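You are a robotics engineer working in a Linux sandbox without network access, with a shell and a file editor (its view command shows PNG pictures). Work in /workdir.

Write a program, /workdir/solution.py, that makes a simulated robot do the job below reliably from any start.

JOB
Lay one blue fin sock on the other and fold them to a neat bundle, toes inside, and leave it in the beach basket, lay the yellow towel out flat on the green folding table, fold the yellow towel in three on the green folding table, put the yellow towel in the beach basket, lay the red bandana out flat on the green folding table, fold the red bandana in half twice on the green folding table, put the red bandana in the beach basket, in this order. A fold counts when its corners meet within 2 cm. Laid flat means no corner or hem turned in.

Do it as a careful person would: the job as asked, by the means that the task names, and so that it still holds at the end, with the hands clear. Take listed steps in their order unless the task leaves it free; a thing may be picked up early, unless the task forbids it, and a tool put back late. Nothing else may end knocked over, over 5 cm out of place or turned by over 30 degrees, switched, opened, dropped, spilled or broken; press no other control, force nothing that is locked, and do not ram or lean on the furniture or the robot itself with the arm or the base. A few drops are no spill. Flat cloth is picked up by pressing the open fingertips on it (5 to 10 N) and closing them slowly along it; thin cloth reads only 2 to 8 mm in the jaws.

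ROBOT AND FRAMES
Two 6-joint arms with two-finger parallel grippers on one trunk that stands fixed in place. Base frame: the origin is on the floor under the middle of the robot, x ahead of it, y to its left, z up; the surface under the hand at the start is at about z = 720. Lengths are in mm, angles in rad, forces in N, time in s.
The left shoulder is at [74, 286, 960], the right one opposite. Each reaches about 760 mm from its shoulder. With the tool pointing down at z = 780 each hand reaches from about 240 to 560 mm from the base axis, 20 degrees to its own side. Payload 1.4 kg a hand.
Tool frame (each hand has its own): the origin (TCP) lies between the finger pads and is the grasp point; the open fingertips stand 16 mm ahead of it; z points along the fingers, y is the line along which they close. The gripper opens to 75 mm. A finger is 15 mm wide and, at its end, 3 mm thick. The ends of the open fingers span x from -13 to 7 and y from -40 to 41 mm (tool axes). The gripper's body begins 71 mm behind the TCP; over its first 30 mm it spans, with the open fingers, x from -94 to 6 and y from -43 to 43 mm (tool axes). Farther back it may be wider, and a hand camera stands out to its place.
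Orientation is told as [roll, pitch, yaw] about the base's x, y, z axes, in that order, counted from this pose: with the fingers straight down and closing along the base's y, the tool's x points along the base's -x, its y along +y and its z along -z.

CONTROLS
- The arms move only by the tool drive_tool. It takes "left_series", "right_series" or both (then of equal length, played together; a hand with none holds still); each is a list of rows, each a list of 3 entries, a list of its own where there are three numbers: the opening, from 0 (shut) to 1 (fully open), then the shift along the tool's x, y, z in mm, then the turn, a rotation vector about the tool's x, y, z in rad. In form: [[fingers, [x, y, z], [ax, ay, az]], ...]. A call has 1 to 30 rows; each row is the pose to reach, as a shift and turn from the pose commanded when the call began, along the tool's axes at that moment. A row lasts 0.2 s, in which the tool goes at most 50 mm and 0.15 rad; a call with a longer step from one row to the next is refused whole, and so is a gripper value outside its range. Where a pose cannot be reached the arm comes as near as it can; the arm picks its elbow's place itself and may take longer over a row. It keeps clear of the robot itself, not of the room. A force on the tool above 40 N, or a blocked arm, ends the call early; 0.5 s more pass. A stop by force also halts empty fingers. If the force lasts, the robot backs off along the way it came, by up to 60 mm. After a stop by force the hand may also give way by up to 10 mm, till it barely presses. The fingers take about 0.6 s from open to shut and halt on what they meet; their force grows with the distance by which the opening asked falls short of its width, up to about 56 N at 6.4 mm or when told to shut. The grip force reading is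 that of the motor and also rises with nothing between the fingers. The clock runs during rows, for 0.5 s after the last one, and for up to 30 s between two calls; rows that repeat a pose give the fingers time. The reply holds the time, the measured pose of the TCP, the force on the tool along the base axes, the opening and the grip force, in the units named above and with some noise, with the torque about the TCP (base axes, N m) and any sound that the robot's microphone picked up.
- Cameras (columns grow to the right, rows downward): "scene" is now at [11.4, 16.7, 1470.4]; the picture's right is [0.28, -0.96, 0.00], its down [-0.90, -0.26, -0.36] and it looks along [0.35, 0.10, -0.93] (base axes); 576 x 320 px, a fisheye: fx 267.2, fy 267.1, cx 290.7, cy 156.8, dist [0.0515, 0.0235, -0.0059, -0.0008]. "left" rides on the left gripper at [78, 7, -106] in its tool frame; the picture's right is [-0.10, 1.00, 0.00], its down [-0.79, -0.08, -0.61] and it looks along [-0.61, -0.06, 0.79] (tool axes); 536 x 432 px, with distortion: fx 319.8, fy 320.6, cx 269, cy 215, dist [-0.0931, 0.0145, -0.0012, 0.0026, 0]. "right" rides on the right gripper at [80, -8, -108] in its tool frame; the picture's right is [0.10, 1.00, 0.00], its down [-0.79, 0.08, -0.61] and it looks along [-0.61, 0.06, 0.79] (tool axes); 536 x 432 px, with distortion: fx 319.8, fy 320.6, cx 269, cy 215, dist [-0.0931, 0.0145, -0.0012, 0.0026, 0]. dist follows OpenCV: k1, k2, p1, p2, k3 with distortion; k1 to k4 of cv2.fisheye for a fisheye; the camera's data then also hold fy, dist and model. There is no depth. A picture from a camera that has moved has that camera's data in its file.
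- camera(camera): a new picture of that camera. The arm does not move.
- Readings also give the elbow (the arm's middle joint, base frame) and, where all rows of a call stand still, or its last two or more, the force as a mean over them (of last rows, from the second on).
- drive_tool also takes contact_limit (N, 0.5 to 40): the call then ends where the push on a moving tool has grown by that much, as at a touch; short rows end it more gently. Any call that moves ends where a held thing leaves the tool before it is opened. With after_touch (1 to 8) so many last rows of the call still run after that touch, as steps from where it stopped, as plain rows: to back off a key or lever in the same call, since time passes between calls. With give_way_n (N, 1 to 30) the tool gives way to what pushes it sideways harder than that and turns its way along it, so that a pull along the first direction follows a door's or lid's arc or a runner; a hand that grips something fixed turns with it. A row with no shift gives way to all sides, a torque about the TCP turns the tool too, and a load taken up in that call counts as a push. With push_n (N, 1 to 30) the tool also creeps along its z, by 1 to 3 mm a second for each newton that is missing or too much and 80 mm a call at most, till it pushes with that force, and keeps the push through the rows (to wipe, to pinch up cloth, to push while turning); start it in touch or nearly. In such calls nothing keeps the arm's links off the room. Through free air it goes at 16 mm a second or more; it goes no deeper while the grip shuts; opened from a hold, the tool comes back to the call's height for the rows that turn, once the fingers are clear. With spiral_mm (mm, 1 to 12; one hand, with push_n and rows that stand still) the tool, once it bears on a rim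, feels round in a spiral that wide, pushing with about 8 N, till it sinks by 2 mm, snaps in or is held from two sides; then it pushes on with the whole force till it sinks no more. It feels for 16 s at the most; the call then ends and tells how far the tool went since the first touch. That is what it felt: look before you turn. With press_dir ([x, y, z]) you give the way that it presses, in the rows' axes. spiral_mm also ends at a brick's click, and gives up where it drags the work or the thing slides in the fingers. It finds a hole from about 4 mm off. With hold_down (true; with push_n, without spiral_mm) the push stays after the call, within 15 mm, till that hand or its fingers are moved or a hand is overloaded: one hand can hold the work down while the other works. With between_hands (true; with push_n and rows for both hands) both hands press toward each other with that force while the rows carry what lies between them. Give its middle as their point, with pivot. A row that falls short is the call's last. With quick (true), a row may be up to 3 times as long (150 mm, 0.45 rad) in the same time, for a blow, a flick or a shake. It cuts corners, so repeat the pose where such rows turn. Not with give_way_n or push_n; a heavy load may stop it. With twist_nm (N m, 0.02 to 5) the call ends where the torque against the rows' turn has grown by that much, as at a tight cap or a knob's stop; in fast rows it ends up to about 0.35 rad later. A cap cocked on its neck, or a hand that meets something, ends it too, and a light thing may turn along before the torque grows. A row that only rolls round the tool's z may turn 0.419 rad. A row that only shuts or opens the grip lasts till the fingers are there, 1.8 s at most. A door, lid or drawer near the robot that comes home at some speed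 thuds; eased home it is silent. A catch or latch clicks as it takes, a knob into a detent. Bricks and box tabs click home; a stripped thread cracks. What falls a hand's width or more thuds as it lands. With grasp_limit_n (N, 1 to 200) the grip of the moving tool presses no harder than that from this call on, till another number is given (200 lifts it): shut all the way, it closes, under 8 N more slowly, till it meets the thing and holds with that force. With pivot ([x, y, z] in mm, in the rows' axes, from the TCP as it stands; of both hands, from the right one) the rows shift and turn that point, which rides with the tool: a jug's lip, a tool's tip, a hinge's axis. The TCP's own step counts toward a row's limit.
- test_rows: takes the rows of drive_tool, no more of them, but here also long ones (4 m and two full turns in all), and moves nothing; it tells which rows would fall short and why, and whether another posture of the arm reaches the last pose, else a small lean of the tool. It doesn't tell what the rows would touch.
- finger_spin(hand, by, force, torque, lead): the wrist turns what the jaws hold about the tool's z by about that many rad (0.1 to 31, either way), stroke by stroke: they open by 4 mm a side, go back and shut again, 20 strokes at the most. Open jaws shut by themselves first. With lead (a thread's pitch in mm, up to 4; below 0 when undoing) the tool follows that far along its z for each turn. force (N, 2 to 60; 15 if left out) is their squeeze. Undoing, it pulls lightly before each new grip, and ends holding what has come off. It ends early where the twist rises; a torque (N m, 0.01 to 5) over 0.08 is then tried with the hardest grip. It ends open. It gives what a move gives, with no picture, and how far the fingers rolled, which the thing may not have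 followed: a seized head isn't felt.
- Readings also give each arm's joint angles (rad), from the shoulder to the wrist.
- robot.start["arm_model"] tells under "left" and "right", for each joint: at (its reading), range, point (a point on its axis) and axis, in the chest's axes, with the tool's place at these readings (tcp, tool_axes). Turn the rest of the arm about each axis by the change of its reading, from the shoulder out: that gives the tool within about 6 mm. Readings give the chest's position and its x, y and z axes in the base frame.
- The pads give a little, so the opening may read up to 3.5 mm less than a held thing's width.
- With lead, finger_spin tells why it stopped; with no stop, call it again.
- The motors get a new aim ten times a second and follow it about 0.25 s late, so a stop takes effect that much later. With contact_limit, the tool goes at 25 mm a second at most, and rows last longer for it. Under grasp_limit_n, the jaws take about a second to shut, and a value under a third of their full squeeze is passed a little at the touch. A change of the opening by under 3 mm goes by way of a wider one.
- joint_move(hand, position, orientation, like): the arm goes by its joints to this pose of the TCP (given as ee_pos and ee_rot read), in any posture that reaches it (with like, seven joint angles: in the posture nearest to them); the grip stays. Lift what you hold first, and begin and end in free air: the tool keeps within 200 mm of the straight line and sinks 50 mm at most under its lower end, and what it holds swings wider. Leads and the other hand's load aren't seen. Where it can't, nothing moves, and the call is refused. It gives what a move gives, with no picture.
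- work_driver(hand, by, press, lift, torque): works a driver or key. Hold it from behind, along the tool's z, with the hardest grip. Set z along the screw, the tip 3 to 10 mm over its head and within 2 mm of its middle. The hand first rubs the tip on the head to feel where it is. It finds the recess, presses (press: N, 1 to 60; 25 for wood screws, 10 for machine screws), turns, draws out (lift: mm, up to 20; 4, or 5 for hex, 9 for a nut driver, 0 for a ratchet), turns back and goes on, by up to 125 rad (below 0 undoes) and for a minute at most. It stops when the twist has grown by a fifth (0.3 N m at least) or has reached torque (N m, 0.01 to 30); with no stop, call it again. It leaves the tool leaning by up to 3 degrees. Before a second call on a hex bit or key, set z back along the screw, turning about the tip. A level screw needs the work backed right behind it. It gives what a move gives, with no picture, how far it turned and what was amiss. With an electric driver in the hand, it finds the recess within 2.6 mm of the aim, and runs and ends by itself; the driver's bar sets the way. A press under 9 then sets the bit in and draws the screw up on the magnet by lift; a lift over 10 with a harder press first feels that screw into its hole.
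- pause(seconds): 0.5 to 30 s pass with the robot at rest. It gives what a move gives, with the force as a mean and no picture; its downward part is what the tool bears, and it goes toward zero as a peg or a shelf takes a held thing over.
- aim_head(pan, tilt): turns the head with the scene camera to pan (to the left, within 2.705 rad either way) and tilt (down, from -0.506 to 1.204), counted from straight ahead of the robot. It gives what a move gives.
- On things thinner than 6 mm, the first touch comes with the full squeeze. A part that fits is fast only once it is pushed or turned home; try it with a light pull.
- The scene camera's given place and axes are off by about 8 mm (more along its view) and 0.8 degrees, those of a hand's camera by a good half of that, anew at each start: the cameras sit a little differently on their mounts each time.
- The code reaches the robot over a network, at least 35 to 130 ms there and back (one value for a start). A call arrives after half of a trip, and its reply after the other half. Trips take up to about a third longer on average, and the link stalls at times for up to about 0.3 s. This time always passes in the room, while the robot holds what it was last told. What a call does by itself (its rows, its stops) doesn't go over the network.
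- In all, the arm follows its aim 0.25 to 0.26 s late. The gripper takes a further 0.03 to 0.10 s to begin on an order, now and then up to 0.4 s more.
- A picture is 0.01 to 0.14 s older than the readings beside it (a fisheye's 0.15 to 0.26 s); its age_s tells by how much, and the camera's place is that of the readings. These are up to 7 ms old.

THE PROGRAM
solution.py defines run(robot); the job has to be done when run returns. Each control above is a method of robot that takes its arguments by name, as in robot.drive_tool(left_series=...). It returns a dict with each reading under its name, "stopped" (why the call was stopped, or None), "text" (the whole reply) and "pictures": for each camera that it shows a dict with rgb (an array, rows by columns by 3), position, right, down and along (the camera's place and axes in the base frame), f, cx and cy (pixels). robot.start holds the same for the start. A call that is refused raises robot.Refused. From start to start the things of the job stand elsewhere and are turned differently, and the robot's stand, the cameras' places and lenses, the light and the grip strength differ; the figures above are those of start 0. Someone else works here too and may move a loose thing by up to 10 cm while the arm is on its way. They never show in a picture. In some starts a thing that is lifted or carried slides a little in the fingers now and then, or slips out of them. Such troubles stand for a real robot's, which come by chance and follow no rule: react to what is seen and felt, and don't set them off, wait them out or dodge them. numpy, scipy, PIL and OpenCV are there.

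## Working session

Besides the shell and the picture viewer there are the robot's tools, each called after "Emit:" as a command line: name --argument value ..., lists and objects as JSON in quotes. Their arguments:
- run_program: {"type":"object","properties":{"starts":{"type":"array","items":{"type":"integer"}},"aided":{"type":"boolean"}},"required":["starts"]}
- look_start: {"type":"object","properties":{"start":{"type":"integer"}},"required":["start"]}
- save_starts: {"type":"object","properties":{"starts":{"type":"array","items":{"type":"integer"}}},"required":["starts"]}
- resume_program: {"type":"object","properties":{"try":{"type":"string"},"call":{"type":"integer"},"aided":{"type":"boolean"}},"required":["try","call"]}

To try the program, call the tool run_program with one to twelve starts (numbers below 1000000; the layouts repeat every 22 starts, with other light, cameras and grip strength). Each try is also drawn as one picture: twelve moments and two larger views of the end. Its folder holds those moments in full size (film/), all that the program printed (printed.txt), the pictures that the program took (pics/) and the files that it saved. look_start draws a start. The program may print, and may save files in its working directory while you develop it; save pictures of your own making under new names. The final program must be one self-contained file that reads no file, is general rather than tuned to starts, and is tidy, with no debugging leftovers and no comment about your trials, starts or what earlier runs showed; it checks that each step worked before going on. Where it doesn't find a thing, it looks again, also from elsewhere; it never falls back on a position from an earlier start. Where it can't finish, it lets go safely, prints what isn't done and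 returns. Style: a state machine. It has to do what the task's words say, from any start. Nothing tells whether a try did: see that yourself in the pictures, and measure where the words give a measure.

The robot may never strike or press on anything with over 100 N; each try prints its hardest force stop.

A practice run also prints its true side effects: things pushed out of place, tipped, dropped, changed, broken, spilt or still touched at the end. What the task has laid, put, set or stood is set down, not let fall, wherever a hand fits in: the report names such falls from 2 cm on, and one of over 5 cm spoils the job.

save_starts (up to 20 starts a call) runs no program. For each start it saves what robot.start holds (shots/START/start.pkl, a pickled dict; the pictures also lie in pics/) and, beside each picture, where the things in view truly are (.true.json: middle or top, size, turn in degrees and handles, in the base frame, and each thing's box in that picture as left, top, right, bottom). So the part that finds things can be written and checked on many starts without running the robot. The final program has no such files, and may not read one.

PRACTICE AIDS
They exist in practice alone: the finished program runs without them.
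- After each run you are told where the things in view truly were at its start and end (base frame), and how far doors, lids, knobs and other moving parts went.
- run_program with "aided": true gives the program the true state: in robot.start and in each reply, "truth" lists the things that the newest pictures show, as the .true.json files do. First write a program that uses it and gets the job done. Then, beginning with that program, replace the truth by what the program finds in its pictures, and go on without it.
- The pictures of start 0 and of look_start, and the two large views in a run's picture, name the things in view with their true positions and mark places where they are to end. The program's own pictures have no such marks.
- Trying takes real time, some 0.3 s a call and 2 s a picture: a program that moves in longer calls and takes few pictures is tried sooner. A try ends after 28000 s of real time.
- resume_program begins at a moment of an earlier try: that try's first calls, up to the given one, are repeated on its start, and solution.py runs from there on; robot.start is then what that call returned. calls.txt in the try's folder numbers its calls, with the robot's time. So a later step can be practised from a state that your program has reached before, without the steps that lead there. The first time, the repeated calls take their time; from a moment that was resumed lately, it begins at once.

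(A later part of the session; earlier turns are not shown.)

```bash
cd /workdir && cat src/c_rig.py src/e_plan.py
```

```text
# ---------------------------------------------------------------- the robot

ROW_TIME = 0.2
HEAD_TILT = 1.1
EMPTY = 0.35


class Slid(Setback):
    """A move was stopped because some cloth left the fingers, though they still hold some."""


def true_frame(hand, joints, errors):
    """The TCP and tool axes of an arm with these errors: six joint offsets (mrad), a base shift (mm)."""
    chain, axes = arm_frames(hand, joints + errors[:6] / 1000)
    return chain[4] + errors[6:], axes


class Arm:
    """What is known of one arm: its command, its readings and its calibration."""

    def __init__(self, hand, reply):
        self.hand = hand
        self.errors = np.zeros(9)
        self.anchored = False
        self.read(reply)
        self.resync()

    def read(self, reply):
        q = np.array(reply[self.hand + "_joint angles"], float)[[0, 1, 3, 4, 5, 6]]
        q[4] = math.pi / 2 - q[4]
        self.joints = q * np.where([1, 0, 0, 0, 1, 1], -SIDE[self.hand], 1.0)
        self.width = float(reply[self.hand + "_width"])
        self.force = np.array(reply[self.hand + "_force"], float)

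    def frame(self):
        """The true TCP and tool axes, as far as they are known."""
        return true_frame(self.hand, self.joints, self.errors)

    def tip(self):
        tcp, axes = self.frame()
        return tcp + axes @ TCP_TO_TIP

    def resync(self, gap=None):
        """Takes the measured pose for the commanded one."""
        chain, axes = arm_frames(self.hand, self.joints)
        self.sent = chain[4], axes
        self.pose = np.array([*self.tip(), *tool_angles(self.frame()[1]), self.width if gap is None else gap])
        self.pose[YAW] = self.joints[0] + wrap(self.pose[YAW] - self.joints[0])

    def joints_for(self, pose):
        return solve_arm(self.hand, pose - np.r_[self.errors[6:], np.zeros(4)])[0] - self.errors[:6] / 1000

    def command_for(self, pose):
        """The TCP and tool axes to command so that the hand truly takes this pose."""
        chain, axes = arm_frames(self.hand, self.joints_for(pose))
        return chain[4], axes

    def leaned_into_reach(self, pose):
        """The pose, tilted as little as is needed to keep the arm off its limits."""
        for change in sorted(np.arange(-0.6, 1.2, 0.02), key=abs):
            trial = leaned(self.hand, pose, change)
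            q = self.joints_for(trial)
            if q[2] > ELBOW_CRANK + 0.3 and abs(q[3]) < 1.5 and plate_gap(self.hand, q) > 8:
                return trial
        raise Setback(f"the {self.hand} arm cannot reach {np.round(pose[:3])}")

    def row_for(self, pose):
        (origin, start), (tcp, axes) = self.sent, self.command_for(pose)
        return [float(np.clip(pose[GAP] / JAW, 0, 1)), (start.T @ (tcp - origin)).tolist(),
                Rotation.from_matrix(start.T @ axes).as_rotvec().tolist()]


def hand_view(view, hand, joints, errors, mount):
    """A hand camera's view, put where an arm with these errors really holds it."""
    (read, read_axes), (true, true_axes) = arm_frames(hand, joints), true_frame(hand, joints, errors)
    view = view.remounted(mount)
    turn = true_axes @ read_axes.T
    view.origin, view.axes = true + turn @ (view.origin - read[4]), turn @ view.axes
    return view


class Rig:
    """Moves the arms by poses of the base frame and takes calibrated pictures."""

    def __init__(self, robot):
        self.robot = robot
        self.arms = {hand: Arm(hand, robot.start) for hand in HANDS}
        self.mounts = {name: np.zeros(6) for name in ("scene",) + HANDS}
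        self.table_colours = {name: np.array([90.0, 132.0, 112.0]) for name in self.mounts}
        self.pan = None

    def pose(self, hand):
        return self.arms[hand].pose.copy()

    def read(self, reply):
        for arm in self.arms.values():
            arm.read(reply)
        return reply

    def wait(self, seconds):
        self.read(self.robot.pause(seconds=seconds))

    def move(self, paths, speed=210.0, turn_rate=0.6, quick=False):
        """Takes the hands through their lists of poses together, starting and stopping gently."""
        if any(path is None or any(pose is None for pose in path) for path in paths.values()):
            raise Setback("a part of the way is out of reach")
        paths = {hand: np.atleast_2d(np.array(path, float)) for hand, path in paths.items()}
        legs = max(len(path) for path in paths.values())
        paths = {hand: np.vstack([self.pose(hand), path] + [path[-1]] * (legs - len(path)))
                 for hand, path in paths.items()}
        steps = np.array([np.diff(path, axis=0) for path in paths.values()])
        spans = np.maximum.reduce([np.linalg.norm(steps[..., :3], axis=-1) / speed,
                                   np.linalg.norm(steps[..., YAW:GAP], axis=-1) / turn_rate,
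                                   abs(steps[..., GAP]) / min(speed, 110.0)]).max(0)
        clock = np.r_[0, np.cumsum(np.maximum(spans, 1e-3))]
        count = math.ceil(clock[-1] / ROW_TIME)
        limit = 3.0 if quick else 1.0
        while True:
            pace = np.r_[0.5, np.ones(count - 1), 0.5] if count > 1 else np.ones(1)
            times = clock[-1] * np.cumsum(pace) / pace.sum()
            poses = {hand: [self.arms[hand].leaned_into_reach(np.array([np.interp(t, clock, c) for c in path.T]))
                            for t in times] for hand, path in paths.items()}
            excess = max(max(self.step_sizes(hand, poses[hand])) for hand in poses) / limit
            if excess < 1:
                break
            if count > 150:
                raise Setback("the way is not smooth enough to follow")
            count = math.ceil(count * min(excess, 1.5))
        for part in np.array_split(np.arange(len(times)), math.ceil(len(times) / 30)):
            try:
                self.play({hand: [poses[hand][i] for i in part] for hand in poses}, quick)
            except Slid:
                lags = sum(dist(np.array(poses[hand])[part, :3], self.pose(hand)[:3]) for hand in poses)
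                rest = {hand: poses[hand][part[lags.argmin()]:] for hand in poses}
                return self.move(rest, speed, turn_rate, quick)

    def sweep(self, paths):
        """Takes the hands swiftly through their poses, one to a row wherever a row goes so far."""
        steps = np.max([self.step_sizes(hand, path) for hand, path in paths.items()], axis=0)
        marks = np.concatenate([i + np.linspace(0, 1, math.ceil(step / 2.95) + 1)[1:] for i, step in enumerate(steps)])
        note("sweep", steps, level=2)  # dbg
        self.play({hand: list(np.transpose([np.interp(marks, range(len(path) + 1), column)
                                            for column in np.vstack([self.pose(hand), path]).T]))
                   for hand, path in paths.items()}, quick=True)

    def step_sizes(self, hand, poses):
        """The steps to and between these poses, as shares of what one row may take."""
        arm = self.arms[hand]
        frames = [arm.sent] + [arm.command_for(pose) for pose in poses]
        return [max(dist(a[0], b[0]) / 49.0, np.linalg.norm(cv2.Rodrigues(a[1].T @ b[1])[0]) / 0.14)
                for a, b in zip(frames, frames[1:])]

    def play(self, poses, quick=False):
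        rows = {hand + "_series": [self.arms[hand].row_for(pose) for pose in poses[hand]] for hand in poses}
        try:
            reply = self.read(self.robot.drive_tool(**rows, **({"quick": True} if quick else {})))
        except self.robot.Refused as refusal:
            raise Setback(f"a move was refused: {refusal}") from None
        trouble = reply["stopped"] or ("out of reach" if "out of reach" in reply["text"] else None)
        for hand, path in poses.items():
            arm = self.arms[hand]
            arm.pose, arm.sent = path[-1], arm.command_for(path[-1])
            if trouble:
                arm.resync(path[-1][GAP])
                arm.anchored = False
            note("   ", hand[0], np.round(path[-1], 2), "off", np.round(arm.tip() - path[-1][:3]), "F", arm.force, "w", arm.width, level=2)  # dbg
        if trouble and "left the tool" in trouble and all(self.arms[hand].width > EMPTY for hand in poses):
            raise Slid("the cloth slid in the fingers")
        if trouble:
            raise Setback(f"a move fell short: {trouble}")

    def anchor(self, hand):
        """Commands the present pose outright, since rows only ever count from the last command."""
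        arm = self.arms[hand]
        if not arm.anchored:
            tcp, axes = arm.sent
            angles = Rotation.from_matrix(axes @ FINGERS_DOWN).as_euler("xyz")
            try:
                self.read(self.robot.joint_move(hand=hand, position=tcp.tolist(), orientation=angles.tolist()))
                arm.anchored = True
            except self.robot.Refused:
                arm.resync(arm.pose[GAP])
            note("anchor", hand, arm.anchored, arm.tip() - arm.pose[:3])  # dbg

    def snapshot(self, camera):
        """A picture with the camera's place as the robot tells it."""
        view = View(self.robot.camera(camera=camera)["pictures"][camera])
        self.table_colours[camera] = view.balance(self.table_colours[camera])
        return view

    def look_from_head(self, pan=0.0):
        if pan != self.pan:
            self.read(self.robot.aim_head(pan=pan, tilt=HEAD_TILT))
            self.pan = pan
        self.wait(0.5)
        view = self.snapshot("scene").remounted(self.mounts["scene"])
        layer = np.zeros(view.hidden.shape, np.uint8)
        for hand, arm in self.arms.items():
            balls = arm_balls(hand, arm.joints + arm.errors[:6] / 1000) + np.r_[arm.errors[6:], 0]
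            balls[:2, 3] += arm.width / 2
            for ball, (u, v) in zip(balls, view.pixels(balls[:, :3])):
                radius = 1.15 * view.focal[0] * min(ball[3], 46) / dist(ball[:3], view.origin)
                cv2.circle(layer, (int(u), int(v)), int(radius), 1, -1)
        front = np.linspace([PLATE_FRONT + 4, -412, 895], [PLATE_FRONT + 4, 412, 895], 12)
        plate = view.pixels(np.vstack([front, front[::-1] - [200, 0, 0]]))
        cv2.fillPoly(layer, [plate[plate[:, 0] > -1e3].astype(np.int32)], 1)
        view.hidden = layer > 0
        return view

    def look_from_hand(self, hand):
        arm = self.arms[hand]
        view = hand_view(self.snapshot(hand), hand, arm.joints, arm.errors, self.mounts[hand])
        view.hidden = gripper_mask(view, *arm.frame(), arm.width)
        return view


def gripper_mask(view, tcp, axes, width):
    """The pixels of a hand camera's picture that show its own gripper."""
    layer = np.zeros(view.hidden.shape, np.uint8)
    finger = np.array([[9, -2, 18], [9, 6, 18], [-14, -2, 16], [-14, 12, 8], [-75, -2, -70],
                       [-75, 42, -70], [-12, 42, -70], [-12, -2, -70]], float)
    solids = [(finger + [0, width / 2, 0]) * [1, side, 1] for side in (-1, 1)]
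    solids.append(np.array(list(itertools.product((-96, 6), (-56, 56), (-62, -75))), float))
    for solid in solids:
        corners = view.pixels(tcp + solid @ axes.T)
        cv2.fillConvexPoly(layer, cv2.convexHull(corners[corners[:, 0] > -1e3].astype(np.int32)), 1)
    plain = np.any([coloured(view.image, name) for name in ("green", "blue", "yellow", "red")], axis=0)
    plain = grown(shrunk(plain | (view.image.min(-1) > 0.95), 2), 2)
    return grown((grown(layer, 14) & ~plain) | shrunk(layer, 35), 2)
# ---------------------------------------------------------------- planning grips

PINCH_TILT = 0.62
ARMS_APART = 14.0
HOVER = 60.0


class Spot:
    """A place to pinch: one finger comes down so deep inside the cloth's outline, the other just outside it."""

    CLEARANCE = 12.0

    def __init__(self, point, inward, depth, slack=0.55, pointed=False):
        self.point, self.inward, self.depth = np.array(point, float), unit(inward), depth
        self.slack, self.pointed = slack, pointed

    def pose(self, like, deeper=0.0):
        """The pinch's pose for a hand that is turned like this one."""
        closing = perp(direction(like[YAW]))
        closing *= np.sign(closing @ self.inward)
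        gap = min(JAW, self.depth + deeper + self.CLEARANCE)
        return altered(like, self.point + (self.depth + deeper) * self.inward - gap / 2 * closing, gap=gap)

    def options(self, hand, tilts=(0.0,)):
        """The poses with which this hand can pinch here, each with its awkwardness, handiest first."""
        if dist(self.point, ARM_BASE[hand]) > 670:
            return []
        bearing, found = outward(hand, self.point), []
        for step in range(24):
            off = abs(wrap(step * math.pi / 12, math.pi))
            twist = wrap(heading(perp(self.inward)) + step * math.pi / 12 - bearing)
            if off > self.slack or abs(twist) > MAX_TWIST:
                continue
            upright = self.pose([0, 0, TABLE_Z, bearing + twist, 0, 0, 0])
            for tilt in tilts:
                pose = stance(hand, upright[:2], 0, upright[YAW], tilt, upright[GAP], PINCH_TILT)
                if pose is not None and within_reach(hand, altered(pose, height=HOVER), 6.0):
                    found.append((1.0 * off**2 + 0.1 * abs(twist) + 0.5 * abs(pose[TILT]), pose))
        return sorted(found, key=lambda option: option[0])


class Grip:
    """How a hand is to pinch a spot, and by how much it is to turn before it lets go again."""

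    def __init__(self, hand, spot, pose, cost, turn=0.0):
        self.hand, self.spot, self.pose, self.cost, self.turn = hand, spot, pose, cost, turn
        self.balls = np.array([pose_balls(hand, altered(pose, height=height)) for height in (0, HOVER)])


def one_hand_grip(spot, hands=HANDS):
    """The handiest way to pinch a spot; None if it is out of reach."""
    grips = [Grip(hand, spot, pose, cost + dist(pose[:2], ARM_BASE[hand]) / 1000)
             for hand in hands for cost, pose in spot.options(hand)]
    return min(grips, key=lambda grip: grip.cost, default=None)


def two_hand_grips(first, second, finish):
    """The ways to pinch two spots at once, handiest first, each as {hand: Grip}.

    finish(left spot, right spot) tells where each hand is to let go and by how much it turns till then.
    """
    ranked = []
    for spots in ((first, second), (second, first)):
        sides = []
        for hand, spot, (end, turn) in zip(HANDS, spots, finish(*spots)):
            sides.append([Grip(hand, spot, pose, cost + 0.1 * abs(turn) + max(0.0, dist(end, ARM_BASE[hand]) - 520) / 200
                               + max(0.0, abs(pose[YAW] + turn - outward(hand, end)) - MAX_TWIST), turn)
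                          for cost, pose in spot.options(hand, (0.0, 0.4, -0.3))])
        if sides:
            ranked += itertools.product(*sides)
    for left, right in sorted(ranked, key=lambda pair: pair[0].cost + pair[1].cost):
        if balls_gap(left.balls, right.balls).min() > ARMS_APART:
            yield {"left": left, "right": right}


def carrying_options(hand, wishes):
    """The poses in which a hand can meet its wish (xy, height, yaw, lean), with their awkwardness."""
    xy, height, yaw, lean = wishes[hand]
    inward, onward = unit(wishes[OTHER[hand]][0] - xy), direction(outward(hand, xy))
    leans = (lean, lean + 0.35 * inward, lean + 0.45 * onward, lean + 0.9 * onward, lean + 0.5 * (inward + onward))
    poses = [poise(hand, xy, height, yaw + twist, trial) for twist in (0.0, -0.4, 0.4, -0.9, 0.9) for trial in leans]
    return [pose for pose in poses if pose is not None]


def passable(before, after):
    """Whether the arms keep clear of each other from one pair of poses to the next."""
    return all(arms_gap({hand: before[hand] + share * (after[hand] - before[hand]) for hand in HANDS}) > ARMS_APART - 5
               for share in (1.0, 0.5, 0.25, 0.75))


def clear_path(steps, start):
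    """The paths {hand: poses} on which both hands follow a list of wishes {hand: (xy, height, yaw, lean)}."""
    pairs = [start] + [{hand: poise(hand, *wishes[hand]) for hand in HANDS} for wishes in steps]
    if any(pose is None for pair in pairs for pose in pair.values()):
        raise Setback("a part of the way is out of reach")
    if not all(map(passable, pairs, pairs[1:])):
        pairs = dodging_path(steps, start)
    return {hand: [pair[hand] for pair in pairs[1:]] for hand in HANDS}


def dodging_path(steps, start, beam=6):
    """Pairs of poses that meet the wishes' places, the hands turning and leaning out of each other's way."""
    def strain(pose, yaw, lean):
        return (pose[YAW] - yaw)**2 + dist(lean_of(pose), lean)**2

    trails = [(0.0, [start])]
    for wishes in steps:
        options = [carrying_options(hand, wishes) for hand in HANDS]
        left, right = (np.array([pose_balls(hand, pose) for pose in poses]) for hand, poses in zip(HANDS, options))
        gaps = balls_gap(left[:, None], right[None])
        costs = np.array([cost + np.add.outer(*([strain(pose, *wishes[hand][2:])
                                                 + strain(pose, trail[-1][hand][YAW], lean_of(trail[-1][hand]))
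                                                 for pose in poses] for hand, poses in zip(HANDS, options)))
                          for cost, trail in trails]) + np.clip(40 - gaps, 0, None) / 40
        longer = {}
        for t, i, j in zip(*np.unravel_index(np.argsort(costs, axis=None), costs.shape)):
            pair = {"left": options[0][i], "right": options[1][j]}
            if len(longer) < beam and gaps[i, j] > ARMS_APART and (i, j) not in longer and passable(trails[t][1][-1], pair):
                longer[i, j] = costs[t, i, j], trails[t][1] + [pair]
        if not longer:
            raise Setback("the two hands cannot go this way together")
        trails = list(longer.values())
    return trails[0][1]


def swing_path(hand, start, goal, clearance, lead):
    """Poses from start to goal: up, round the arm's base and down; lead tells how far the swing runs ahead of the reach."""
    high, over = (altered(pose, rise=max(0.0, TABLE_Z + clearance - pose[Z])) for pose in (start, goal))
    first, last = (np.array([dist(pose[:2], ARM_BASE[hand]), outward(hand, pose), pose[Z],
                             wrap(pose[YAW] - outward(hand, pose)), *pose[TILT:]]) for pose in (high, over))
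    midway = (first + last) / 2 + lead * (last - first) * [-0.5, 0.5, 0, 0, -0.5, -0.5, 0]
    marks = np.vstack([np.linspace(first, midway, 7), np.linspace(midway, last, 7)[1:]])
    poses = [np.array([*(ARM_BASE[hand] + radius * direction(bearing)), z, bearing + twist, *rest])
             for radius, bearing, z, twist, *rest in marks]
    eased = [poise(hand, pose[:2], pose[Z] - TABLE_Z, pose[YAW], lean_of(pose), 6.0) for pose in poses]
    return [start] + [pose if ease is None else altered(ease, gap=pose[GAP]) for pose, ease in zip(poses, eased)] + [goal]


def plan_travel(starts, goals, clearance):
    """The moves, each as {hand: poses}, that take the hands to their goals together or in turn."""
    moving = [hand for hand in HANDS if abs(goals[hand] - starts[hand]).max() > 1e-3]
    best = (math.inf, [])
    for height in (clearance, 80.0):
        options = [[swing_path(hand, starts[hand], goals[hand], height, lead) for lead in (0, 1, -1)]
                   if hand in moving else [[starts[hand]]] for hand in HANDS]
        options = [[(path, np.array([pose_balls(hand, pose) for pose in path])) for path in paths]
                   for hand, paths in zip(HANDS, options)]
        for order in ([HANDS], [["left"], ["right"]], [["right"], ["left"]]):
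            for (left_path, left), (right_path, right) in itertools.product(*options):
                if len(order) == 1:
                    gaps = balls_gap(left, right)
                else:
                    left_first = order[0] == ["left"]
                    gaps = np.r_[balls_gap(left, right[left_first - 1]), balls_gap(left[-left_first], right)]
                risk = (np.clip(ARMS_APART + 15 - gaps, 0, None)**2).sum() + 300 * (height < clearance)
                if risk < best[0]:
                    paths = {"left": left_path[1:], "right": right_path[1:]}
                    best = risk, [{hand: paths[hand] for hand in group if hand in moving} for group in order]
        if best[0] < 300:
            break
    return [paths for paths in best[1] if paths]
```

```bash
cd /workdir && cat src/f_bench.py src/g_cloth.py
```

```text
# ---------------------------------------------------------------- the table and what the hands do on it

TRAVEL_HEIGHT = 150.0
PINCH_FORCE = 6.0


def run_through(flags, index):
    """The first and last index of the longest run of true flags that comes near index."""
    labels, count = ndimage.label(flags)
    runs = [np.nonzero(labels == i + 1)[0] for i in range(count)]
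    runs = [run for run in runs if run[0] - 30 < index < run[-1] + 30 and len(run) > 100]
    if not runs:
        raise Setback("the green table is not in view")
    return max(runs, key=len)[[0, -1]]


def find_table(chart, basket):
    """The table's top, as far as it is seen, up to the basket's outer side."""
    green = chart.mask("green")
    cloths = grown(chart.mask("blue") | chart.mask("yellow") | chart.mask("red"), 3)
    share = green.astype(float) / np.maximum((chart.seen & ~cloths | green)[abs(chart.grid[:, 0, 1]) < 400].sum(0), 60)
    xs, ys = chart.grid[0, :, 0], chart.grid[:, 0, 1]
    near, far = run_through(share[abs(ys) < 400].sum(0) > 0.3, np.searchsorted(xs, 400))
    side = np.sign(basket.centre[1])
    covered = (green | (basket.inside(chart.grid) > -25))[:, near:far].mean(1) > 0.15
    right, left = run_through(covered & (side * ys < (side * basket.corners()[:, 1]).max()), np.searchsorted(ys, 0))
    low, high = np.array([xs[near], ys[right]]), np.array([xs[far], ys[left]])
    return Rect((low + high) / 2, 0.0, high - low)


def find_basket(chart):
    """The basket's teal rim round its weave, on a chart drawn at the rim's height."""
    r, g, b = cv2.GaussianBlur(chart.image, (0, 0), 1).transpose(2, 0, 1)
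    teal = (b - r) / (r + g + b + 0.3) * chart.seen
    rim = cv2.GaussianBlur(np.clip(cv2.morphologyEx(teal, cv2.MORPH_TOPHAT, disc(12 / chart.step)), 0, 0.15),
                           (0, 0), 4 / chart.step) * shrunk(chart.seen, 3)
    weave = shrunk(grown(chart.mask("tan"), 1), 1)
    parts = pieces(grown(shrunk(weave, 20 / chart.step), 20 / chart.step), 45000 / chart.step**2)
    guesses = [Rect.around(chart.grid[part]) for part in parts]
    fits = [fitted_rim(chart, rim, guess) for guess in guesses if guess.size.max() < 600]
    strength, basket = max(fits, key=lambda fit: fit[0], default=(0.0, None))
    note("rim", [round(f[0], 3) for f in fits])  # dbg
    if strength < 0.08:
        raise Setback("the basket is not in view")
    return basket


def fitted_rim(chart, rim, guess):
    """Moves each side of a guessed rectangle onto the strongest line beside it."""
    best = (-1.0, None)
    shifts = np.arange(-20, 36, 2.0)
    for angle in guess.angle + np.radians(np.arange(-4, 4.1, 0.5)):
        axes = Rect(guess.centre, angle, guess.size).axes
        total, sides = 0.0, np.zeros((2, 2))
        for i, j in itertools.product(range(2), range(2)):
            offsets = (2 * j - 1) * (guess.size[i] / 2 + shifts)
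            along = np.linspace(-0.4, 0.4, 60)[:, None] * guess.size[1 - i] * axes[1 - i]
            strength = chart.at(rim, guess.centre + offsets[:, None, None] * axes[i] + along).mean(1)
            total, sides[i, j] = total + strength.max(), offsets[strength.argmax()]
        if total > best[0]:
            best = total, Rect(guess.centre + sides.mean(1) @ axes, angle, sides[:, 1] - sides[:, 0])
    return best


class Bench:
    """The table, the basket, and the basic handgrips."""

    RIM_HEIGHT = 40.0

    def __init__(self, rig):
        self.rig = rig
        self.table = None
        self.basket = None

    @property
    def near(self):
        """The x from which on things lie on the table and in view."""
        return max(self.table.corners()[0][0], 200.0)

    @property
    def middle(self):
        """The y of the middle of the working space: between the arms, as far as table and basket allow."""
        right, left = self.table.corners()[[0, 2], 1]
        if self.basket.centre[1] < 0:
            right = self.basket.corners()[:, 1].max()
        else:
            left = self.basket.corners()[:, 1].min()
        return float(np.clip(0.0, right + 275, left - 275))

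    # -- getting about

    def travel(self, goals, clearance=TRAVEL_HEIGHT):
        """Takes empty hands to these poses, over everything that lies on the table and clear of each other."""
        starts = {hand: self.rig.pose(hand) for hand in HANDS}
        for paths in plan_travel(starts, {**starts, **goals}, clearance):
            self.rig.move(paths, speed=420.0, turn_rate=1.3, quick=True)

    def roomy(self, hand, pose):
        """Whether the arm keeps to the room over the table, or to the robot's own width."""
        reach = 560.0 if self.table is None else max(560.0, (SIDE[hand] * self.table.corners()[:, 1]).max() + 25)
        balls = pose_balls(hand, pose)
        return (SIDE[hand] * balls[:, 1] + np.minimum(balls[:, 3], 54)).max() < reach

    def parking(self, hand, bearing):
        """The arm drawn in, and swung outward by up to this angle."""
        poses = [stance(hand, ARM_BASE[hand] + 270 * direction(angle * SIDE[hand]), 215, gap=50)
                 for angle in np.arange(bearing, min(bearing, 0.3) - 0.05, -0.1)]
        return next((pose for pose in poses if self.roomy(hand, pose)), poses[-1])

    def park(self, hands=HANDS, wide=False):
        """Swings the arms out of the head camera's view of the table's middle."""
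        self.travel({hand: self.parking(hand, 1.2 if wide else 0.55) for hand in hands})
        for hand in hands:
            self.rig.anchor(hand)

    # -- looking

    def overview(self, pan=0.0, height=3.0):
        low, _, high, _ = self.table.corners(margin=30)
        return Chart(self.rig.look_from_head(pan), low, high, 2.0, height)

    def survey(self):
        """Finds the table and the basket."""
        self.park(wide=True)
        views = [self.rig.look_from_head(pan) for pan in (0.6, -0.6, 0.0)][::-1]
        level, at_rim = ([Chart(view, (120, -1150), (1050, 1150), 3.0, height) for view in views]
                         for height in (0.0, self.RIM_HEIGHT))
        for charts in (level, at_rim):
            for other in charts[1:]:
                charts[0].complete_with(other)
        self.basket = find_basket(at_rim[0])
        self.table = find_table(level[0], self.basket)
        note("table", self.table.centre, self.table.size, "basket", self.basket.centre, self.basket.size, self.basket.angle)  # dbg
        show("survey", at_rim[0], [self.basket.corners(), self.table.corners()])  # dbg

    def on_table(self, chart):
        """The cells of a chart that show the table's top rather than the basket or the floor."""
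        rim = self.basket.corners(margin=6)
        lean = 1 + self.RIM_HEIGHT / 700
        shadow = cv2.convexHull(np.vstack([rim, rim * lean]).astype(np.float32))[:, 0]
        return (self.table.inside(chart.grid) > -8) & ~chart.polygon(shadow) & chart.seen

    def close_look(self, hand, xy, radius=150.0, height=3.0):
        return Chart(self.rig.look_from_hand(hand), xy - radius, xy + radius, 1.0, height)

    def viewpoint(self, hand, target, height=200.0, twist=0.0):
        """A pose from which the hand's camera sees the target clear of the fingers."""
        yaw = outward(hand, target) + twist
        for tilt in np.arange(-0.25, 1.0, 0.05):
            camera = tool_axes([0, 0, 0, 0.0, tilt, 0.0, 0]) @ [75.0, 0.0, -123.0]
            back = (height + camera[2]) * math.tan(tilt + 0.36) + camera[0]
            pose = stance(hand, target - back * direction(yaw), height, yaw, tilt, JAW, max_tilt=tilt, min_tilt=tilt)
            if pose is not None:
                return pose
        return None

    def calibrate(self):
        """Matches the hands to the head camera, by the socks' outlines and light touches on the table."""
        rig = self.rig
        self.park(wide=True)
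        rig.mounts["scene"] = np.zeros(6)
        scene = rig.look_from_head()
        chart = Chart(scene, *self.table.corners()[[0, 2]], 2.0, Calibration.LEVEL - TABLE_Z)
        socks = chart.patches("blue", 8000, self.on_table(chart))
        if not socks:
            raise Setback("the socks are not in view")
        calibration = Calibration(scene, socks)
        middle = np.mean([sock.centre for sock in socks], axis=0)
        bare = chart.grid[chart.depth(grown(chart.mask("green"), 2) & self.on_table(chart)) > 60][::7]
        for hand in HANDS:
            arm = rig.arms[hand]
            shots = [(middle, 260, 0.0), (middle, 230, -0.8), (middle, 230, 0.8), (middle - [70, 0], 130, 0.0),
                     (middle + [90, 0], 150, 0.4 * SIDE[hand]), (middle, 190, -0.3 * SIDE[hand]), (middle, 330, 0.0)]
            poses = [self.viewpoint(hand, *shot) for shot in shots]
            for pose in [pose for pose in poses if pose is not None][:5]:
                self.travel({hand: pose}, clearance=130)
                rig.wait(0.5)
                calibration.add_picture(arm, rig.snapshot(hand), "blue")
            for wish, tilt in (((280, 130 * SIDE[hand]), 0.0), ((570, 130 * SIDE[hand]), 0.45)):
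                spots = (stance(hand, xy, 25, tilt=tilt, max_tilt=PINCH_TILT, gap=10)
                         for xy in bare[np.argsort(dist(bare, wish))][:300])
                pose = next((pose for pose in spots if pose is not None), None)
                if pose is not None:
                    self.travel({hand: pose})
                    if self.touch(hand, pose):
                        calibration.add_touch(arm)
            self.park([hand])
        if calibration.solve() > 3.0:
            raise Setback("the cameras do not agree on where the socks lie")
        calibration.apply(rig)

    def touch(self, hand, pose):
        """Lowers the fingertips until the table holds them up."""
        for height in (-5, -12, -19, -26):
            self.rig.move({hand: altered(pose, height=height)}, speed=60)
            level = self.rig.arms[hand].tip()[2]
            if level - (TABLE_Z + height) > 9:
                return True
        return False

    # -- gripping

    def settle(self, goals, speed=120.0, tolerance=1.5):
        """Moves to these poses and takes out the sideways error that the joints' friction leaves."""
        self.rig.move({hand: [altered(goal, rise=25), goal] for hand, goal in goals.items()}, speed)
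        errors = {hand: goal[:2] - self.rig.arms[hand].tip()[:2] for hand, goal in goals.items()}
        return {hand: altered(goal, goal[:2] + np.clip(errors[hand], -8, 8) * (dist(errors[hand], 0) > tolerance))
                for hand, goal in goals.items()}

    def press(self, poses, thickness, force):
        """Sets the fingertips on the cloth under these poses and presses on it."""
        poses = self.settle({hand: altered(pose, height=thickness + 10) for hand, pose in poses.items()})
        poses = {hand: altered(pose, height=thickness / 2) for hand, pose in poses.items()}
        self.rig.move({hand: [pose, pressing(hand, pose, force)] for hand, pose in poses.items()}, speed=55)

    def pinch(self, poses, thickness):
        """Presses the open fingertips on the cloth under these poses and closes them slowly along it."""
        rig = self.rig
        self.press(poses, thickness, PINCH_FORCE)
        note("pinch", {h: (rig.arms[h].tip().round(), rig.arms[h].force, round(rig.pose(h)[Z] - TABLE_Z)) for h in poses}, level=2)  # dbg
        try:
            rig.play({hand: [altered(rig.pose(hand), gap=share * pose[GAP]) for share in (0.7, 0.4, 0.15, 0.0)]
                      for hand, pose in poses.items()})
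        except Setback:
            rig.play({hand: [altered(rig.pose(hand), gap=0.0)] for hand in poses})
        note("  width", {h: rig.arms[h].width for h in poses}, level=2)  # dbg

    def release(self, hands, gap=30.0, away=None):
        """Opens the hands and lifts them off, after drawing them back by away."""
        paths = {}
        for hand in hands:
            opened = altered(self.rig.pose(hand), gap=min(JAW, self.rig.arms[hand].width + gap))
            back = altered(opened, opened[:2] + (0 if away is None else away[hand]), rise=3)
            paths[hand] = [opened, back, altered(back, rise=40)]
        self.rig.move({hand: path[0] for hand, path in paths.items()}, speed=70)
        self.rig.move({hand: path[1:] for hand, path in paths.items()}, speed=120)
# ---------------------------------------------------------------- towel and bandana: seeing

class Fabric:
    """A kind of cloth: its colour, thickness and rough size, and how deep a pinch must go at a corner."""

    def __init__(self, name, colour, thickness, sides, bite):
        self.name, self.colour, self.thickness, self.sides, self.bite = name, colour, thickness, sides, bite


TOWEL = Fabric("towel", "yellow", 5.0, (277.0, 490.0), 38.0)
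SOCKS = Fabric("sock", "blue", 5.0, (85.0, 390.0), 40.0)
BANDANA = Fabric("bandana", "red", 2.0, (405.0, 405.0), 33.0)


class Hold:
    """A place on a cloth's outline to pick it up by, and how much it is worth: most at a corner of its own."""

    def __init__(self, index, spot, worth):
        self.index, self.spot, self.point, self.worth = index, spot, spot.point, worth


class Sheet:
    """A cloth as it lies: which parts of its outline are its own hems and corners rather than folds."""

    def __init__(self, patch, fabric):
        self.patch, self.fabric = patch, fabric
        image = patch.chart.image
        self.pale = image.min(-1) / (image.max(-1) + 0.05)
        hems = self.beside_border() if fabric is BANDANA else self.square_to_stripes()
        self.hems = ndimage.uniform_filter1d(hems, 7, mode="wrap")
        self.tree = cKDTree(patch.outline)
        self.corners = [(corner, self.freedom(corner)) for corner in patch.corners()]

    def inside(self, layer, depths):
        """A layer's values at these depths inside each point of the outline."""
        patch = self.patch
        normals = unit(ndimage.gaussian_filter1d(patch.normals, 3, axis=0, mode="wrap"))
        cells = patch.chart.cells(patch.outline[:, None] - normals[:, None] * np.asarray(depths)[:, None])
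        return ndimage.map_coordinates(layer, [cells[..., 1], cells[..., 0]], order=1)

    def beside_border(self):
        pale = self.inside(self.pale, np.arange(5.0, 33.0))
        ridge = (pale[:, 7:-7] - np.maximum(pale[:, :-14], pale[:, 14:])).max(1)
        return np.clip((ndimage.uniform_filter1d(ridge, 7, mode="wrap") - 0.05) / 0.1, 0, 1)

    def square_to_stripes(self):
        patch, step = self.patch, self.patch.chart.step
        rows, cols = np.gradient(cv2.GaussianBlur(self.pale, (0, 0), 2 / step), step)
        slope = (cols + 1j * rows) * shrunk(patch.mask, 9 / step)
        grain = slope**4 / (abs(slope)**2 + 1e-9)
        real, imag, power = (self.inside(cv2.GaussianBlur(np.float32(layer), (0, 0), 22 / step), [25.0])[:, 0]
                             for layer in (grain.real, grain.imag, abs(grain)))
        normals = unit(ndimage.gaussian_filter1d(patch.normals, 4, axis=0, mode="wrap")) @ [1, 1j]
        agreement = ((real + 1j * imag) / normals**4).real / (power + 1e-5)
        return np.clip((agreement - 0.35) / 0.4, 0, 1)

    def freedom(self, corner):
        """How sure it is that this is one of the cloth's own corners, lying free."""
        index = self.tree.query(corner.point)[1]
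        legs = [self.hems[(index + way * np.arange(10, 26)) % len(self.hems)].mean() for way in (1, -1)]
        return float(corner.squareness()**0.4 * (0.1 + 0.9 * min(legs))**0.7 * (0.2 + 0.8 * max(legs)))

    def holds(self):
        patch, bite = self.patch, self.fabric.bite
        found = [Hold(self.tree.query(corner.point)[1], Spot(corner.point, corner.inward, bite, pointed=True), 0.2 + freedom)
                 for corner, freedom in self.corners]
        bend = (np.roll(patch.normals, 8, 0) * np.roll(patch.normals, -8, 0)).sum(1)
        for i in range(0, len(patch.outline), 8):
            if patch.real[i] and bend[i] > 0.75 and all(dist(c.point, patch.outline[i]) > 30 for c, _ in self.corners):
                inward = -patch.normals.take(range(i - 5, i + 6), 0, mode="wrap").mean(0)
                found.append(Hold(i, Spot(patch.outline[i], inward, bite - 3), 0.1 + 0.35 * self.hems[i]))
        return found

    def hem_between(self, first, second):
        """How sure it is that one and the same hem runs between two places of the outline."""
        ring, count = self.patch.outline, len(self.hems)
        if (second - first) % count > count / 2:
            first, second = second, first
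        run = np.arange(first, first + (second - first) % count + 1) % count
        detour = len(run) * Patch.SPACING / dist(ring[first], ring[second])
        return self.hems[run[8:-8]].mean()**2 * np.clip((1.16 - detour) / 0.1, 0, 1)

    def openness(self):
        return self.patch.area / math.prod(self.fabric.sides)

    def promise(self, a, b):
        """How open the cloth is likely to hang from these two holds."""
        span, short, long = dist(a.point, b.point), *self.fabric.sides
        if span < 170:
            return 0.0
        reach = np.clip((span / short - 0.35) / 0.55, 0, 1) * min(span / long, 1.0)**0.7
        diagonal = span > 1.07 * long
        return a.worth * b.worth * reach * (0.5 if diagonal else 0.7 + 2.5 * self.hem_between(a.index, b.index))

    def flat(self):
        """Whether the cloth lies as a full rectangle with all four corners free."""
        box = Rect.around(self.patch.outline)
        free = [corner for corner, freedom in self.corners if freedom > 0.6]
        return (len(free) == 4 and self.patch.area > 0.93 * box.size.prod()
                and self.patch.area > 0.85 * math.prod(self.fabric.sides))
```

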